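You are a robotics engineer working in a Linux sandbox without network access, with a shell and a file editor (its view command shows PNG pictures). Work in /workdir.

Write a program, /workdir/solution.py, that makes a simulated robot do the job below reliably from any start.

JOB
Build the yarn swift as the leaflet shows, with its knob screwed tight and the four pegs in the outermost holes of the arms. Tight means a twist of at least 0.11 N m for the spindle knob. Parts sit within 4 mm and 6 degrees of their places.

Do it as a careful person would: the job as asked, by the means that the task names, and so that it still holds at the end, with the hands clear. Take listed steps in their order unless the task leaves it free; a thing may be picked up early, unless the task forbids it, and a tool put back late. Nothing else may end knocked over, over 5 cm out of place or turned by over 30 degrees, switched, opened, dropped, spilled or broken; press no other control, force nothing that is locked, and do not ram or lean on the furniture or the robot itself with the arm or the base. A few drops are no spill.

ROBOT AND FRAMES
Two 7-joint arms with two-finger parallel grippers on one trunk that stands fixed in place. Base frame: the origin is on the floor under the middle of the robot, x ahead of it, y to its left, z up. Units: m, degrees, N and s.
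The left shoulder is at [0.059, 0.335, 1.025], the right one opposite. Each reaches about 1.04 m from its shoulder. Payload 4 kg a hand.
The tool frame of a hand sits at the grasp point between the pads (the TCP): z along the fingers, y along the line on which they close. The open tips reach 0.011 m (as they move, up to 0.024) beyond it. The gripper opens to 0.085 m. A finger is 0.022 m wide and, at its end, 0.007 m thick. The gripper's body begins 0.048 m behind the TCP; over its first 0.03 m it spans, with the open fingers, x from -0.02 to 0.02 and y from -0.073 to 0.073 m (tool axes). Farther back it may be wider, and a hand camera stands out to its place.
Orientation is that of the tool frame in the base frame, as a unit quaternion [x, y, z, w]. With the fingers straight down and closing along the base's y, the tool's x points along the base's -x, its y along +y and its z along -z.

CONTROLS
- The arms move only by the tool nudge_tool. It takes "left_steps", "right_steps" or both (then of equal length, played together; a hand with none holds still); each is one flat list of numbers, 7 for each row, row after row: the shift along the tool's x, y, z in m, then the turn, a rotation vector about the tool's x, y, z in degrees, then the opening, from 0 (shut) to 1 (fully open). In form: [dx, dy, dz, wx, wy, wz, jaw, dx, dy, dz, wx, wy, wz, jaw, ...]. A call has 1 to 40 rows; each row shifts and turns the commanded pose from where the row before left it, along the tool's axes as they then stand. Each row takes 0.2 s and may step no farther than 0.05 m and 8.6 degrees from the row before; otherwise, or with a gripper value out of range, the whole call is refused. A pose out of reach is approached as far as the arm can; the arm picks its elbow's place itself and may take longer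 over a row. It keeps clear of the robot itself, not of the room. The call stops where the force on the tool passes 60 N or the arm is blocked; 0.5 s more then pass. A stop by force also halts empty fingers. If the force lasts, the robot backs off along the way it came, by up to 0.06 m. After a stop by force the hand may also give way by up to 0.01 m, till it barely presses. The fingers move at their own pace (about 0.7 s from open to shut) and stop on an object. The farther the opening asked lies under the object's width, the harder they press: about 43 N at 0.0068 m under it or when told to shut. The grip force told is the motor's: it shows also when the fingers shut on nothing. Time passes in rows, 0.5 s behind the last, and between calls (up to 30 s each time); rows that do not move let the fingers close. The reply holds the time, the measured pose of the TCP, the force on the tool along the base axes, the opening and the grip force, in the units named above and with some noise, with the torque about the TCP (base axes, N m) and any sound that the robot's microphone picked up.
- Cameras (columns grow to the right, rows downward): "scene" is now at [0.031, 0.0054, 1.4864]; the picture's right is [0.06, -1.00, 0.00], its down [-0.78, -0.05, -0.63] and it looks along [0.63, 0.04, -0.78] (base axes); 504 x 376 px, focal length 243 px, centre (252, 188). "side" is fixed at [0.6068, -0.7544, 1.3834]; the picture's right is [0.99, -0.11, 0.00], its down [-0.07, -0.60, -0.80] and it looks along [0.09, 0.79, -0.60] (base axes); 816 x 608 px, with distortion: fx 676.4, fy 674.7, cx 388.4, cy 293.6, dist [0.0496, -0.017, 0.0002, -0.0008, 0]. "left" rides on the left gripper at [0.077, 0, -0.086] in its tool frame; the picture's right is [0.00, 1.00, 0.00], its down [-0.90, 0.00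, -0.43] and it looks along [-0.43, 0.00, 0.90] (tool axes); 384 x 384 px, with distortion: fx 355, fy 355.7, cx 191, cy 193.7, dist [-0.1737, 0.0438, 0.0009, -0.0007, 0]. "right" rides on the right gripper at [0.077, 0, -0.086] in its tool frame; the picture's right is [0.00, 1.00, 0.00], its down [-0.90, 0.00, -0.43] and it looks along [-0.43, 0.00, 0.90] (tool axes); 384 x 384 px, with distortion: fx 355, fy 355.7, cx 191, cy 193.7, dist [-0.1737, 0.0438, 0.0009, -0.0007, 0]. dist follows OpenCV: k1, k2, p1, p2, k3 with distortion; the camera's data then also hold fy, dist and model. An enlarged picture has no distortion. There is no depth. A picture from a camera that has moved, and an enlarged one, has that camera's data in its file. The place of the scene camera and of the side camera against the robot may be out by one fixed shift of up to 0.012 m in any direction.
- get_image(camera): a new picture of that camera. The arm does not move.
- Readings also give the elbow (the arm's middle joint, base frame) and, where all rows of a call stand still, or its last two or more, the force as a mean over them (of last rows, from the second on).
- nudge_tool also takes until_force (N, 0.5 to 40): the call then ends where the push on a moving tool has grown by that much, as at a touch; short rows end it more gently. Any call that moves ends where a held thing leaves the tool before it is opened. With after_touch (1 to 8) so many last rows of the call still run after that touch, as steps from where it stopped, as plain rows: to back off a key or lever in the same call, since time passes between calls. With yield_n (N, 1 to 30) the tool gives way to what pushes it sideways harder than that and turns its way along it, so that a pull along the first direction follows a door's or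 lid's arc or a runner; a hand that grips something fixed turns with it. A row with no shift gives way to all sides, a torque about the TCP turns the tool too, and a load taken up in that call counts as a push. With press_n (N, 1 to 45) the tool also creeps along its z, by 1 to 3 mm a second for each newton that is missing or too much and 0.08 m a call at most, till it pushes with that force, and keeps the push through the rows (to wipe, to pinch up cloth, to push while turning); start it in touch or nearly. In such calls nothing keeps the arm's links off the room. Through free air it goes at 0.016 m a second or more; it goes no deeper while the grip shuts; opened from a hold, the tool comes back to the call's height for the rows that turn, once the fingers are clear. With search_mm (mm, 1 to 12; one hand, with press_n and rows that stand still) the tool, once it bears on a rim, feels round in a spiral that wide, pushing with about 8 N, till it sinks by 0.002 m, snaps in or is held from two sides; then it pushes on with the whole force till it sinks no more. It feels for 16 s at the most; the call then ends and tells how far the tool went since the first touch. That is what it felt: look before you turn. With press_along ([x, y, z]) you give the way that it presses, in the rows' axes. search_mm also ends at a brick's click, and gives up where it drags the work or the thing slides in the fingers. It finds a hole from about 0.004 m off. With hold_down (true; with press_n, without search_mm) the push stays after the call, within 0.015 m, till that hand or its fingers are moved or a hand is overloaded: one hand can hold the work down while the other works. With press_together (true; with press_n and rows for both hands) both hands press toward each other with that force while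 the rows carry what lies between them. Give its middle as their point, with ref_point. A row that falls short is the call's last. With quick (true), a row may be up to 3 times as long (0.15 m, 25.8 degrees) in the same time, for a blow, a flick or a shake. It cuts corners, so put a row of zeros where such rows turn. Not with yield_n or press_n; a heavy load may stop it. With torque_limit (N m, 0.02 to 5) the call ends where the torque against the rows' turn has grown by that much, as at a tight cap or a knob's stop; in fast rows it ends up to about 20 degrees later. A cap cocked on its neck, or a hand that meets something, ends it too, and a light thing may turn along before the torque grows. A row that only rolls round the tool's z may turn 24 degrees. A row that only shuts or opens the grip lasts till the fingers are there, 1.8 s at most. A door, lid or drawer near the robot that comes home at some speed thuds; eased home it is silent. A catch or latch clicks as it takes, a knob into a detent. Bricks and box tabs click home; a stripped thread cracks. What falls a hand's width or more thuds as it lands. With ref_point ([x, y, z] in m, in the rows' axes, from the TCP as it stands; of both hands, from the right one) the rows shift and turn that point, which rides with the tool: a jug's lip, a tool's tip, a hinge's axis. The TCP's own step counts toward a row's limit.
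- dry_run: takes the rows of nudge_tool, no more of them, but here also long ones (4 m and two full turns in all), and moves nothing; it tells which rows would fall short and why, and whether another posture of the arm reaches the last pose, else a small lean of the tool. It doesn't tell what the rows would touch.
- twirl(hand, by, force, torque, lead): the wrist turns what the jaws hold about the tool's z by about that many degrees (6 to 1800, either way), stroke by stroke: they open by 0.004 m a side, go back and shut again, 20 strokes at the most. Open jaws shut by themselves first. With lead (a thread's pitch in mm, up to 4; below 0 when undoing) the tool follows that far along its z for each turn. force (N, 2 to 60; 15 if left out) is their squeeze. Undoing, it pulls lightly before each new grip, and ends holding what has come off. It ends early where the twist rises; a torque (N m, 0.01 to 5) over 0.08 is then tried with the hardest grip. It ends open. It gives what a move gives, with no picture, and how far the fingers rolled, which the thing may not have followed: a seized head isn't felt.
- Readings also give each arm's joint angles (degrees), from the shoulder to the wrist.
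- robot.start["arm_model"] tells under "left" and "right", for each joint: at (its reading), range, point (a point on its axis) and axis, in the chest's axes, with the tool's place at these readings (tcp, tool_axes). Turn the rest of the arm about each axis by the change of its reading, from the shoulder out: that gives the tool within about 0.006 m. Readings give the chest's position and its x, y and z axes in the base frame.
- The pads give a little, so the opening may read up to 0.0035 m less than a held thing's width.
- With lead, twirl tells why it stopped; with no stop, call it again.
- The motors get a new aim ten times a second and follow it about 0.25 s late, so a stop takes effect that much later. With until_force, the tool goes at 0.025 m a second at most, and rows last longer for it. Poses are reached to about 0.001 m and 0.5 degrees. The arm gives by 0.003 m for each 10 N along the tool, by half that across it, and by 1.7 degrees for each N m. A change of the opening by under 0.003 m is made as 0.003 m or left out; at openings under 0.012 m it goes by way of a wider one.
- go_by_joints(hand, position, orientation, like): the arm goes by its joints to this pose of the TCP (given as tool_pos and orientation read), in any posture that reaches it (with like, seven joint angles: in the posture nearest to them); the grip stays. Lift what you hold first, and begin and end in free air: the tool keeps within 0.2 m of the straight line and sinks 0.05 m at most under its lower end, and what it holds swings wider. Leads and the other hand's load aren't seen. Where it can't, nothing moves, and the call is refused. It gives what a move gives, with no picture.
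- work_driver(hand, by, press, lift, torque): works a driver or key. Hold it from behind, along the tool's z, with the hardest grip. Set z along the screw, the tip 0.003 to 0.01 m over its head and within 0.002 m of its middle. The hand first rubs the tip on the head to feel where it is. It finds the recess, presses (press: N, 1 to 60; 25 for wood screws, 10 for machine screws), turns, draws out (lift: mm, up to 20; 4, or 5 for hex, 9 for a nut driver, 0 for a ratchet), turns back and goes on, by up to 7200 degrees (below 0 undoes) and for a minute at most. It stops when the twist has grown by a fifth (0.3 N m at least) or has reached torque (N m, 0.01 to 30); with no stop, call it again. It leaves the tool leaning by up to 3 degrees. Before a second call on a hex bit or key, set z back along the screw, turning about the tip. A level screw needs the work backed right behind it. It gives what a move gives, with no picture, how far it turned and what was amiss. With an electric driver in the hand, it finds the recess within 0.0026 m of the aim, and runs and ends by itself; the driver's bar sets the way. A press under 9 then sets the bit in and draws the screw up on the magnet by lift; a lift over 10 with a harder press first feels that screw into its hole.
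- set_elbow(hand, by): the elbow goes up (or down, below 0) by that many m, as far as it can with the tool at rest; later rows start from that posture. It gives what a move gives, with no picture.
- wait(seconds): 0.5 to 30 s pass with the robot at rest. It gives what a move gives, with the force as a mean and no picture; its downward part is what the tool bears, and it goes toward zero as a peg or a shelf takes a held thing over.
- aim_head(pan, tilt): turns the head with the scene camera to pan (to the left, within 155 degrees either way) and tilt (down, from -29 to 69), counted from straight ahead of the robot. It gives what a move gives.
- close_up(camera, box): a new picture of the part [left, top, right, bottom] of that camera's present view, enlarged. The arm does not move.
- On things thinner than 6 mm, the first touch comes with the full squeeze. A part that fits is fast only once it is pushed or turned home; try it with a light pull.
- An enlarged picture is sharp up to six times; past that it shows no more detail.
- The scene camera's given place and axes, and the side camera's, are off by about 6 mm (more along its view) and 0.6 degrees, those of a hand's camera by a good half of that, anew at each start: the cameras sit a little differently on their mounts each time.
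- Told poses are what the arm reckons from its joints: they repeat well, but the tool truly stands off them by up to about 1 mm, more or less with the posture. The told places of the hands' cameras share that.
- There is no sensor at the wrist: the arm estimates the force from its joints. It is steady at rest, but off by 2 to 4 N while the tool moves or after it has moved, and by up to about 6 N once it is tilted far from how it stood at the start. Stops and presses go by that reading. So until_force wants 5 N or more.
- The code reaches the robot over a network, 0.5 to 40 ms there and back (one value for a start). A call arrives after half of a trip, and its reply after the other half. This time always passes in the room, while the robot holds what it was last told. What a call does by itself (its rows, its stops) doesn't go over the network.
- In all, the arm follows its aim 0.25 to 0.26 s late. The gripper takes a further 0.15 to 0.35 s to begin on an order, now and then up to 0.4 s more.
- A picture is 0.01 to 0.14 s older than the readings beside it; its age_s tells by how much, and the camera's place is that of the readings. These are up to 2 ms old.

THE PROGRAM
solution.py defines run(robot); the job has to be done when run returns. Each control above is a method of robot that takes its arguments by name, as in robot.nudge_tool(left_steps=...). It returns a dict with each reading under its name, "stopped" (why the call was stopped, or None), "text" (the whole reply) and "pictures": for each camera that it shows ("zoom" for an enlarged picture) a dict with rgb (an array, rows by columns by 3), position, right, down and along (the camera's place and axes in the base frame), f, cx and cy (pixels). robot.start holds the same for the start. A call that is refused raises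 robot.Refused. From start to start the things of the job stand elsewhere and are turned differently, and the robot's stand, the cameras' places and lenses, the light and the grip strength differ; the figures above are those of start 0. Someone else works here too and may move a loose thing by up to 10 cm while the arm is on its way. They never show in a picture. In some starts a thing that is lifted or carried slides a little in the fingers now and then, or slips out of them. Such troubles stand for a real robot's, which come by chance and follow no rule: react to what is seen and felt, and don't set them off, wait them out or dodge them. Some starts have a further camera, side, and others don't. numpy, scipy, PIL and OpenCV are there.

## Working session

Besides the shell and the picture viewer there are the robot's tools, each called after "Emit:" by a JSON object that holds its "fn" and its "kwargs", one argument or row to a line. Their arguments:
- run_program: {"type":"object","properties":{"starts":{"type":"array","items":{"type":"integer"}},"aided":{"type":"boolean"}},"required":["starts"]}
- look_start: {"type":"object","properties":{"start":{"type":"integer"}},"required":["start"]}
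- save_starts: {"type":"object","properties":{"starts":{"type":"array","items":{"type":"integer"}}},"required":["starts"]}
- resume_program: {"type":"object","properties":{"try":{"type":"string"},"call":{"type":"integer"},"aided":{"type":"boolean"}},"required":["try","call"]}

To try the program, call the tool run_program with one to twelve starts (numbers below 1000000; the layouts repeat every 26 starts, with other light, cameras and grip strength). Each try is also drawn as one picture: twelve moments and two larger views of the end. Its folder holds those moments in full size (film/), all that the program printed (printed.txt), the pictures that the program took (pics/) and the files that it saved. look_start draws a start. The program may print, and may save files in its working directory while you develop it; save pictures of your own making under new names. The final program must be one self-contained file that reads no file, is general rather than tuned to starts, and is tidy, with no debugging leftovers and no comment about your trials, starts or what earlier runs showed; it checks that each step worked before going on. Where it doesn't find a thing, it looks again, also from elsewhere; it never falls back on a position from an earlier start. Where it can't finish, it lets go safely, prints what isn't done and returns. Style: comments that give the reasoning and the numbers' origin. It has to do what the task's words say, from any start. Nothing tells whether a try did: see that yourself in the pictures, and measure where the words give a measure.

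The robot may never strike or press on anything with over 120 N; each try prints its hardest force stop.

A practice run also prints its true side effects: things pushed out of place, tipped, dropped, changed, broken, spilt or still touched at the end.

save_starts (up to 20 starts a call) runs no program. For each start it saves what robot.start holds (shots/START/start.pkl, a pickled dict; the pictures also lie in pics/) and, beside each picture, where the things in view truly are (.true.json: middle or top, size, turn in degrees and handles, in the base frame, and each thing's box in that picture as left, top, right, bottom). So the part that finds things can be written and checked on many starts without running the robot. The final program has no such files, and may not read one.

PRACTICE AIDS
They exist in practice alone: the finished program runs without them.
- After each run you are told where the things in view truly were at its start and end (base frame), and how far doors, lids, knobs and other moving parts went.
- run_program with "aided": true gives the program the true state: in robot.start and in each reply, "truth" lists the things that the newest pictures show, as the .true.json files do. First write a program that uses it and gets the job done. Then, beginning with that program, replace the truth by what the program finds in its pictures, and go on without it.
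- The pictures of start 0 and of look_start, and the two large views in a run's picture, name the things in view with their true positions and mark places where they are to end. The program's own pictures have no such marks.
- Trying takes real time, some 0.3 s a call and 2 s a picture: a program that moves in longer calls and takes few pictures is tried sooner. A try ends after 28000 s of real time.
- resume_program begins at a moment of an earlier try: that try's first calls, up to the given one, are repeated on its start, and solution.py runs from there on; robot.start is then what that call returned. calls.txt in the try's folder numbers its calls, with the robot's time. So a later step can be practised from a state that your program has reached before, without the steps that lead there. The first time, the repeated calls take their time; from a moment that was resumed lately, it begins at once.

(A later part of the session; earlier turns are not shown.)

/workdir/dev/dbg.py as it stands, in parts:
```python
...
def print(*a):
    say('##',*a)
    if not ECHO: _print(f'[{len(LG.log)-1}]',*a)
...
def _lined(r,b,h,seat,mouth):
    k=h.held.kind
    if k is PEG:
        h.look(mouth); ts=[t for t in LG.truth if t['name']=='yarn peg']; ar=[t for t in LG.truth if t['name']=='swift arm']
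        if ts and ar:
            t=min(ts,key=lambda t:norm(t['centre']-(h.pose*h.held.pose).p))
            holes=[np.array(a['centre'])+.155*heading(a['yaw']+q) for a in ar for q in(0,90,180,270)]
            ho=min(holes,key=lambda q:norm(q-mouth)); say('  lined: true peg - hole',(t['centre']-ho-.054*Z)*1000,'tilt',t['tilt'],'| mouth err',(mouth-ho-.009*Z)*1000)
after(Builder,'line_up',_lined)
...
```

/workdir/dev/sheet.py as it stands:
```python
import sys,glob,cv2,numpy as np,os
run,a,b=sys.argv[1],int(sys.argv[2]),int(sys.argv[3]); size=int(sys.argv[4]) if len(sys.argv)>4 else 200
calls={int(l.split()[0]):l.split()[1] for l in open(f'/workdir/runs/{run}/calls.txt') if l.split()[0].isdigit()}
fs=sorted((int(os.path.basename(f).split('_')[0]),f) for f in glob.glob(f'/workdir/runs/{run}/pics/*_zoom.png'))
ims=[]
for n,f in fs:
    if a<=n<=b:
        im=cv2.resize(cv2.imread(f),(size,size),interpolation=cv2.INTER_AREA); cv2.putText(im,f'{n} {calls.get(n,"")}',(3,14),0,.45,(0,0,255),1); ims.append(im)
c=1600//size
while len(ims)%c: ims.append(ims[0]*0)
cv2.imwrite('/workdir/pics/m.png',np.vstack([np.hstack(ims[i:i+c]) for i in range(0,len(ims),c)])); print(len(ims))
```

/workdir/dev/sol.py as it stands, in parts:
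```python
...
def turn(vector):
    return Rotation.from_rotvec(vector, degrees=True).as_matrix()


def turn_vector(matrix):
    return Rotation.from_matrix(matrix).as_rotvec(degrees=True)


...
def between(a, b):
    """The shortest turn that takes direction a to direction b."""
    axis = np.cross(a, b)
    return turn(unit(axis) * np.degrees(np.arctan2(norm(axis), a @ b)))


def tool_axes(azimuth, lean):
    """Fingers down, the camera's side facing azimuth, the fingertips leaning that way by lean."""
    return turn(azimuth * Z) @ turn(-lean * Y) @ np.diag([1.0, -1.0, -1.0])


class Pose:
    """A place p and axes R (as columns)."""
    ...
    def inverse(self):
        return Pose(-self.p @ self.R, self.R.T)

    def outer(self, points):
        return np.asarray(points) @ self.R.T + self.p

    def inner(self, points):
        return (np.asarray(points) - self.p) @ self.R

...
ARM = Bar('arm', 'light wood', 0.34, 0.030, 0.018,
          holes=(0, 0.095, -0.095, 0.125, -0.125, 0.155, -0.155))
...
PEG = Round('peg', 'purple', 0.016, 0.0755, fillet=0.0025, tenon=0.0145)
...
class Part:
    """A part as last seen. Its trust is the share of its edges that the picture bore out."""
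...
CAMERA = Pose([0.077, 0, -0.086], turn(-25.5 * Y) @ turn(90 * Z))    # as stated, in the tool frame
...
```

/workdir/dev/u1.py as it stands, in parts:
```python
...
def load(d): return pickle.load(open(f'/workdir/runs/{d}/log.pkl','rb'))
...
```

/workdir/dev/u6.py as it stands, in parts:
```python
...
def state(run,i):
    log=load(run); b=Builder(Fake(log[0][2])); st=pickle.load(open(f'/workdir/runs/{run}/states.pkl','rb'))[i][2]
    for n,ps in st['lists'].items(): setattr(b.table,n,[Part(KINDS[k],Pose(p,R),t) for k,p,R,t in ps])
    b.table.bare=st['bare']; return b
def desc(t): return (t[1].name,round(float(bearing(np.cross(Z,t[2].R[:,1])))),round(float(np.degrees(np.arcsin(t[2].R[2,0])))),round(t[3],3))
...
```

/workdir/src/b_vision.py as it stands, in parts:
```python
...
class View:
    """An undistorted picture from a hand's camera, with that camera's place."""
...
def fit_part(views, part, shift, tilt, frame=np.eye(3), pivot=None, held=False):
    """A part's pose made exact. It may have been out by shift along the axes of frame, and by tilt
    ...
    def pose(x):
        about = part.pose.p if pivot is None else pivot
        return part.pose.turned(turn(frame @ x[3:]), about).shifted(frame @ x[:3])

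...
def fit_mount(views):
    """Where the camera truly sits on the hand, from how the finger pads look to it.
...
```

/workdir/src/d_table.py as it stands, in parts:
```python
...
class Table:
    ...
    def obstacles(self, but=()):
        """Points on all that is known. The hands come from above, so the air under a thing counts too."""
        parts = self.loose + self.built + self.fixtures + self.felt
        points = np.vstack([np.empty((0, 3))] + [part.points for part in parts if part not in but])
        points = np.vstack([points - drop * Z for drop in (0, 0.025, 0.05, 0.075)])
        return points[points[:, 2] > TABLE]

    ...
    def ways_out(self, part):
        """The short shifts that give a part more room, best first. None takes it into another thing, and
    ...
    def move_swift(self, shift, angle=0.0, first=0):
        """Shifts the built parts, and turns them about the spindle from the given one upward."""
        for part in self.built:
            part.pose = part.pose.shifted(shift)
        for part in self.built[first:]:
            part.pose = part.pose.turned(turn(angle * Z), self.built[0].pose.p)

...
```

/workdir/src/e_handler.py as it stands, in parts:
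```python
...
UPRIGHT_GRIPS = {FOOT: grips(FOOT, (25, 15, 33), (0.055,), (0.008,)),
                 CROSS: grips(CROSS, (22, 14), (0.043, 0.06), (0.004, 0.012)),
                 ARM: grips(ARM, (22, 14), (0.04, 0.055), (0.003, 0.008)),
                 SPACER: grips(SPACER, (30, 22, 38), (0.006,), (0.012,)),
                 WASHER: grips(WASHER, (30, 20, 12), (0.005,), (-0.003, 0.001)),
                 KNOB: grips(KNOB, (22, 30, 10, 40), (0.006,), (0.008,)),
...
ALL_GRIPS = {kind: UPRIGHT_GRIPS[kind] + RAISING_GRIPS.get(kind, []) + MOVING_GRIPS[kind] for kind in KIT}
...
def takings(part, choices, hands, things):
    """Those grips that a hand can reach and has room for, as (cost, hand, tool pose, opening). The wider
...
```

View /workdir/pics/m.png

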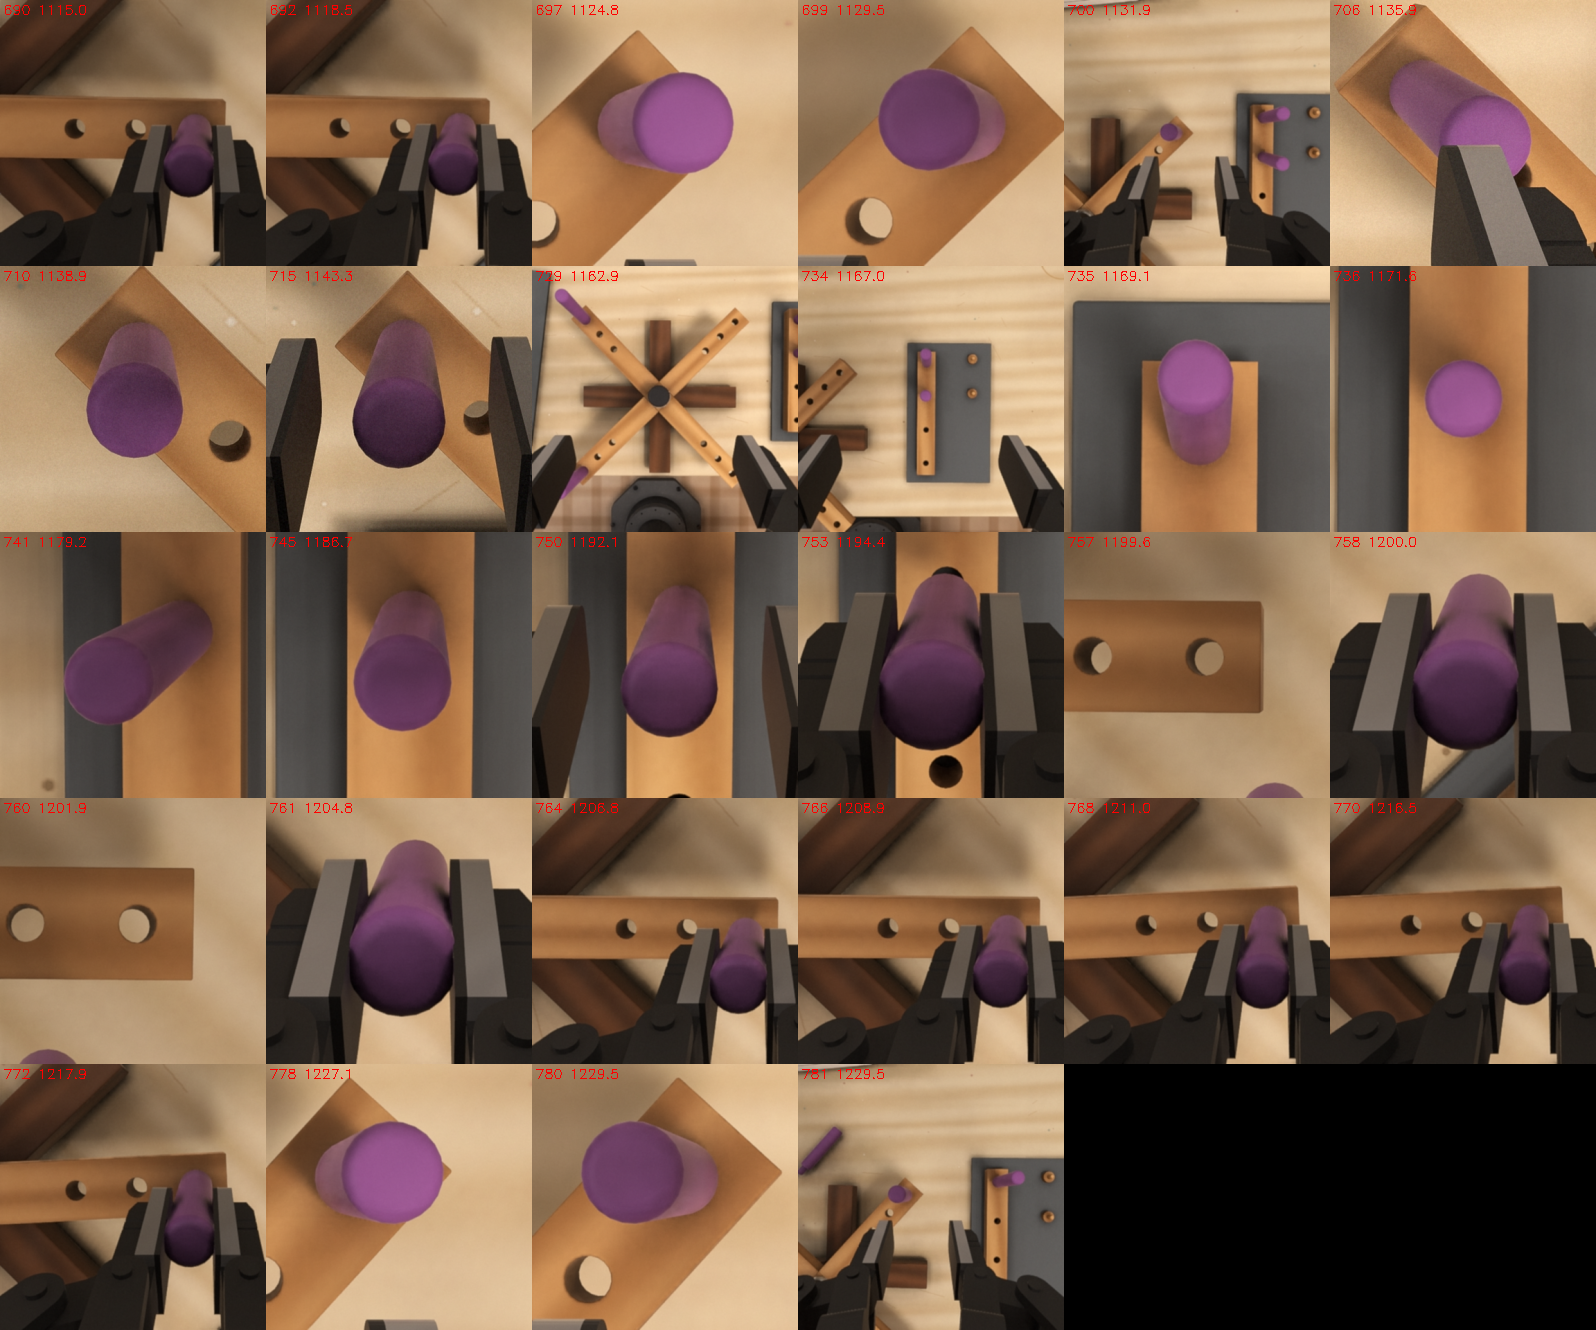

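```bash
cd /workdir && cat runs/043_start36/pics/764_zoom.json; echo; for r in runs/033_start*; do grep "lined\|rocked" $r/detail.txt | sed 's/^\[[0-9]* [0-9]*s\] *//' | awk '/lined/{printf "\n%s ::",$0;next}{printf " %s",$2}' | sed 's/lined: true peg - hole//; s/| mouth err.*::/::/'; done
```

```text
{"position": [0.7645, -0.1156, 1.0142], "right": [0.7069, -0.7074, 0.0026], "down": [-0.7064, -0.7056, 0.0546], "along": [-0.0368, -0.0404, -0.9985], "f": 566.1, "cx": 326.3, "cy": 135.0, "age_s": 0.04}

 [-0.36  0.71  4.  ] tilt 0 :: 0.1 -0.1 -0.3 -0.0
 [-0.71  0.36  4.  ] tilt 0 :: 0.4 -0.0 -0.4 -0.5
 [ 0.29 -0.64  5.  ] tilt 0 :: -0.5 -0.1 0.0 -0.3
 [-1.36 -0.29  4.  ] tilt 0 :: -0.6 -0.2 0.4 -0.2
 [0.29 0.36 3.  ] tilt 0 :: -0.1 0.8 1.1 1.2
 [0.4 0.6 4. ] tilt 0 :: 1.4 -0.3 -0.0 0.2
 [-0.67 -1.5   3.  ] tilt 0 :: -1.2 0.1 0.0 -0.3
 [0.5  0.67 5.  ] tilt 0 :: -1.2 0.2 -0.1 0.1
 [-0.71  0.36  5.  ] tilt 0 :: 0.2 0.1 0.1 0.2
 [1.33 1.5  4.  ] tilt 0 :: 0.8 0.2 -0.1 0.2
 [-1.6 -0.4  3. ] tilt 0 :: -0.6 -0.5 -0.7 -0.5
 [0.5  0.67 5.  ] tilt 0 :: -1.1 -0.6 -0.3 -0.1
 [-0.6  0.6  5. ] tilt 0 :: -0.1 -0.1 -0.0 0.4
 [-0.67 -0.5   4.  ] tilt 0 :: 1.0 0.4 0.4 0.7
 [0.33 0.5  2.  ] tilt 0 :: -0.8 -0.2 -0.1 -0.4
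 [-0.23  0.32  5.  ] tilt 0 :: 0.5 0.5 0.0 0.0 0.0
 [-0.23  0.32  5.  ] tilt 0 :: 0.7 0.4 0.0 0.0
 [-0.23 -1.68  5.  ] tilt 0 :: 0.1 0.6 0.1 0.0 0.6 0.4
 [0.39 2.23 5.  ] tilt 2 :: 0.9 0.2 0.3 0.2
 [0.4 1.6 3. ] tilt 0 :: 1.0 0.4 0.2 0.1
 [0.4 0.6 5. ] tilt 0 :: -1.1 -0.2 -0.1 0.0
 [-1.19 -0.28  4.  ] tilt 0 :: -0.0 -0.3 -0.3 -0.7
 [-0.6 -1.4  4. ] tilt 0 :: 0.2 0.2 0.7 0.5
 [-1.6 -0.4  4. ] tilt 0 :: 0.6 0.3 0.3 0.4
 [0.29 2.36 1.  ] tilt 0 :: -0.6 -2.4 -6.4
 [-1.71  0.36  2.  ] tilt 1 :: -0.3 -4.1
 [ 0.29 -0.64  1.  ] tilt 0 :: -0.6 -0.3 -0.3 0.3
 [0.33 0.5  4.  ] tilt 0 :: -0.6 -0.0 -0.3 -0.5
 [-0.69  0.98  6.  ] tilt 0 :: 0.7 0.3 0.2 0.1
 [0.4 0.6 4. ] tilt 0 :: 0.5 0.3 0.2 0.1
 [-0.6 -0.4  4. ] tilt 0 :: -1.0 0.5 0.4 0.6
 [0.5  0.67 4.  ] tilt 0 :: 0.1 0.5 0.1 -0.2
 [-1.6  0.6  6. ] tilt 0 :: 0.5 0.6 0.0 -0.2
 [-0.5  -1.33  5.  ] tilt 0 :: 0.1 0.2 0.3 0.3
 [-0.06  0.71  3.  ] tilt 0 :: -0.0 0.0 0.0 0.1
 [-0.71  4.36  2.  ] tilt 2 :: 0.4 -4.5
 [-0.71  2.36  3.  ] tilt 3 :: 0.3 -4.8
 [1.29 2.36 2.  ] tilt 3 :: 0.6 -4.6
 [-0.67  1.5   3.  ] tilt 2 :: 0.5 -4.8
 [1.33 0.5  2.  ] tilt 3 :: 0.5 -4.6
 [0.29 0.36 2.  ] tilt 2 :: 0.4 -4.6
 [-0.71  4.36  2.  ] tilt 3 :: 0.6 -5.4
 [ 1.33 -1.5   3.  ] tilt 2 :: 0.7 -4.8
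 [0.33 1.5  2.  ] tilt 2 :: 0.5 -5.2
 [-0.71  2.36  2.  ] tilt 2 :: 0.3 -4.4
 [ 1.29 -0.64  3.  ] tilt 3 :: 0.4 -2.7
 [-0.67  3.5   2.  ] tilt 2 :: 0.5 -4.4
 [2.33 0.5  3.  ] tilt 3 :: 0.4 -4.5
 [1.29 0.36 4.  ] tilt 0 :: -0.0 0.1 -0.4 -0.2
 [-1.5   0.67  2.  ] tilt 0 :: -0.2 -3.3
 [-0.6  2.6  2. ] tilt 2 :: -0.5 -4.1
 [1.4 1.6 2. ] tilt 2 :: -0.3 -0.0 -0.1 0.1
 [-0.72  1.19  6.  ] tilt 0 :: 0.6 0.3 3.8
 [-1.72  1.19  5.  ] tilt 0 :: 0.7 1.2 4.6
 [-0.72 -0.81  5.  ] tilt 0 :: 0.9 0.7 0.2 0.5
 [-1.6 -1.4  3. ] tilt 0 :: 0.6 0.1 0.1 0.0
 [-0.67 -0.5   2.  ] tilt 0 :: -0.3 -0.1 0.3 0.3
 [-0.5  -0.33  4.  ] tilt 0 :: -1.0 0.5 0.8 0.5
 [1.33 0.5  4.  ] tilt 0 :: -0.0 0.5 0.5 -0.1
 [0.4 1.6 4. ] tilt 0 :: -0.0 1.0 5.3
 [-0.6  0.6  4. ] tilt 0 :: -0.2 2.7
 [ 1.4 -1.4  4. ] tilt 0 :: -0.0 1.2 4.6
 [0.4 1.6 5. ] tilt 0 :: 0.1 2.0 5.3
 [ 2.4 -0.4  4. ] tilt 0 :: 0.6 2.4 6.1
 [0.33 0.5  4.  ] tilt 0 :: -0.3 0.4 0.9 1.1
 [ 0.4 -0.4  3. ] tilt 0 :: 0.0 -0.5 -0.4 -0.1
 [0.64 0.71 3.  ] tilt 0 :: 1.1 -0.5 -0.1 -0.2
 [0.33 0.5  5.  ] tilt 0 :: 0.6 -0.2 0.3 0.2
 [-0.67  0.5   3.  ] tilt 0 :: -1.2 0.5 0.7 0.8
 [-0.71 -0.64  3.  ] tilt 0 :: -0.8 0.1 0.0 -0.3
 [-0.67  0.5   3.  ] tilt 0 :: -0.2 0.3 -0.1 -0.1
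 [-0.72 -0.81  4.  ] tilt 0 :: -0.6 0.1 0.2 0.5
 [0.33 0.5  3.  ] tilt 0 :: -0.6 0.2 0.4 -0.1
 [-0.71 -0.64  2.  ] tilt 0 :: -0.1 -0.4 -0.4 -0.3
 [-0.6 -1.4  5. ] tilt 0 :: -0.5 -0.1 -0.5 0.1
 [-0.72  0.19  5.  ] tilt 0 :: 0.1 0.1 0.1 0.4
```

```bash
cd /workdir/dev && cat > x3.py <<'E'
from u1 import *
import json,glob
from PIL import Image
def pic(run,n,opening,mount=CAMERA,held=None):
    f=f'/workdir/runs/{run}/pics/{n:03d}_zoom'; j=json.load(open(f+'.json')); j['rgb']=np.array(Image.open(f+'.png').convert('RGB'))
    R=np.column_stack([j['right'],j['down'],j['along']]); u,_,v=np.linalg.svd(R); cam=Pose(j['position'],u@v)
    return View(j,cam*CAMERA.inverse(),mount,opening,held)
if __name__=='__main__':
    run='043_start36'
    m,s=fit_mount([pic(run,14,.05),pic(run,16,.02)]); print((m.p-CAMERA.p)*1000,s)
    for n in (750,753,757,758,760,761,764,766,768,770,772):
        v=pic(run,n,.0155,m); print(n,v.tool.p*1000,turn_vector(v.tool.R@tool_axes(45,22).T))
    hub=np.array([.631,-.031,.809])
    held=Part(PEG,UPRIGHT_GRIPS[PEG][0][1].inverse())
    for n in (753,758,761,764,766,768,770,772):
        v=pic(run,n,.0155,m,held); h=fit_part([v],held,[.002,.0003,.002],[.3,4,.3],pivot=0*Z,held=True); w=v.tool*h.pose
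        print(n,'held',h.pose.p*1000,'q %.2f'%h.trust,'tilt',turn_vector(between(Z,w.R[:,2])),'tip',w.outer(-Z*(PEG.half[2]+PEG.tenon))*1000)
    arm=Part(ARM,Pose(hub,turn(-45*Z)))
    for fl in (0,180):
      a=Part(ARM,Pose(hub,turn(-45*Z)@turn(fl*X))); mouth=a.pose.outer([.155,0,0])+.009*Z
      f=fit_part([pic(run,757,.0155,m,held),pic(run,760,.0155,m,held)],a,[.004,.008,.001],[.05,.5,3],a.pose.R,mouth); print('target',f.pose.outer(a.pose.inner(mouth))*1000,f.yaw,f.trust)
    for n in (764,766,768,770,772):
        g=fit_part([pic(run,n,.0155,m,held)],f,[.0007,.0007,.0003],[.05,2,2],f.pose.R); print(n,g.pose.outer(a.pose.inner(mouth))*1000,g.pose.p*1000,'yaw %.2f q %.2f'%(g.yaw,g.trust))
E
python3 x3.py
```

```text
[-2.91  4.55  1.45] 0.9667774086378738
750 [ 702.4  -263.95  829.5 ] [ -0.1    0.09 -44.93]
753 [ 702.6  -264.11  869.9 ] [ -0.08   0.1  -44.93]
757 [ 725.54 -184.1   919.58] [ 0.16  0.08 -0.  ]
758 [ 725.54 -184.    919.58] [0.16 0.08 0.  ]
760 [ 694.77 -153.59  919.57] [ 0.16 -0.36 -0.02]
761 [ 694.77 -153.59  919.57] [ 0.16 -0.36 -0.02]
764 [ 737.48 -142.99  905.37] [ 0.16 -0.37 -0.02]
766 [ 737.43 -142.64  898.87] [ 0.13 -0.4  -0.04]
768 [ 737.57 -143.13  894.68] [ 0.14 -0.37 -0.04]
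770 [ 737.82 -143.13  890.39] [ 0.14 -0.33 -0.02]
772 [ 737.7  -143.19  885.46] [ 0.15 -0.38 -0.04]
753 held [-5.97 -0.14 30.93] q 0.95 tilt [0.21 0.24 0.  ] tip [ 708.36 -263.8   786.72]
758 held [-5.73 -0.1  30.56] q 0.96 tilt [0.08 0.39 0.  ] tip [ 729.41 -179.43  836.85]
761 held [-5.72 -0.09 30.54] q 0.94 tilt [ 0.05 -0.07  0.  ] tip [ 699.31 -149.05  836.9 ]
764 held [-5.98 -0.08 30.97] q 0.91 tilt [ 0.12 -0.2   0.  ] tip [ 742.09 -138.46  822.2 ]
766 held [-5.83 -0.09 30.8 ] q 0.91 tilt [ 0.05 -0.2   0.  ] tip [ 742.11 -138.12  815.91]
768 held [-3.36 -0.05 29.94] q 0.98 tilt [ 2.93 -2.85  0.  ] tip [ 746.05 -134.63  813.6 ]
770 held [-3.71 -0.03 30.31] q 0.96 tilt [ 2.75 -2.88  0.  ] tip [ 746.19 -134.94  808.82]
772 held [-3.82 -0.03 30.41] q 0.96 tilt [ 2.76 -2.93  0.  ] tip [ 746.1  -135.03  803.76]
target [ 742.16 -138.83  819.48] -45.32280812615942 0.9559748427672956
target [ 742.16 -138.83  819.48] -45.322587508268725 0.9622641509433962
764 [ 742.07 -139.07  818.61] [633.3  -28.59 810.38] yaw -45.45 q 0.99
766 [ 741.94 -138.91  818.57] [633.27 -28.32 810.38] yaw -45.50 q 0.96
768 [ 744.72 -135.18  820.79] [630.9  -30.09 810.42] yaw -42.72 q 0.82
770 [ 745.43 -136.28  818.64] [631.79 -30.8  810.39] yaw -42.87 q 0.77
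772 [ 745.3 -136.4  817.6] [632.1  -30.39 810.34] yaw -43.12 q 0.71
```

```bash
cd /workdir/dev && cat > x4.py <<'E'
from u6 import *
b=state('038_start0',5); T=b.table
T.move_swift(np.array([.036,.024,0]))
arms=[p for p in T.loose if p.kind is ARM]
v=[a for a in arms if a.flipped][0]; u=[a for a in arms if not a.flipped][0]
v.pose=Pose([.709,.409,.755],turn(-5*Z)@turn(180*X)); u.pose=Pose([.748,.367,.755],turn(-4*Z))
print(np.array(T.ways_out(u)).round(3).tolist())
print(np.array(T.ways_out(v)).round(3).tolist())
things=T.obstacles([u]); print([desc(t) for t in takings(u,ALL_GRIPS[ARM],b.hands,things)])
things=T.obstacles([v]); print([desc(t) for t in takings(v,ALL_GRIPS[ARM],b.hands,things)])
E
python3 x4.py; cd ..; python3 dev/sheet.py 043_start32 235 290 400
```

```text
[[-0.006, -0.08, 0.0], [-0.004, -0.06, 0.0], [-0.003, -0.04, 0.0], [-0.001, -0.02, 0.0], [-0.08, 0.006, 0.0]]
[[0.003, 0.04, 0.0], [0.002, 0.02, 0.0], [0.005, 0.06, 0.0], [0.007, 0.08, 0.0], [-0.08, 0.007, 0.0], [-0.06, 0.005, 0.0], [-0.04, 0.003, 0.0], [-0.02, 0.002, 0.0]]
[]
[('left', -5, 5, np.float64(0.05)), ('left', -5, 5, np.float64(0.05))]
20
```

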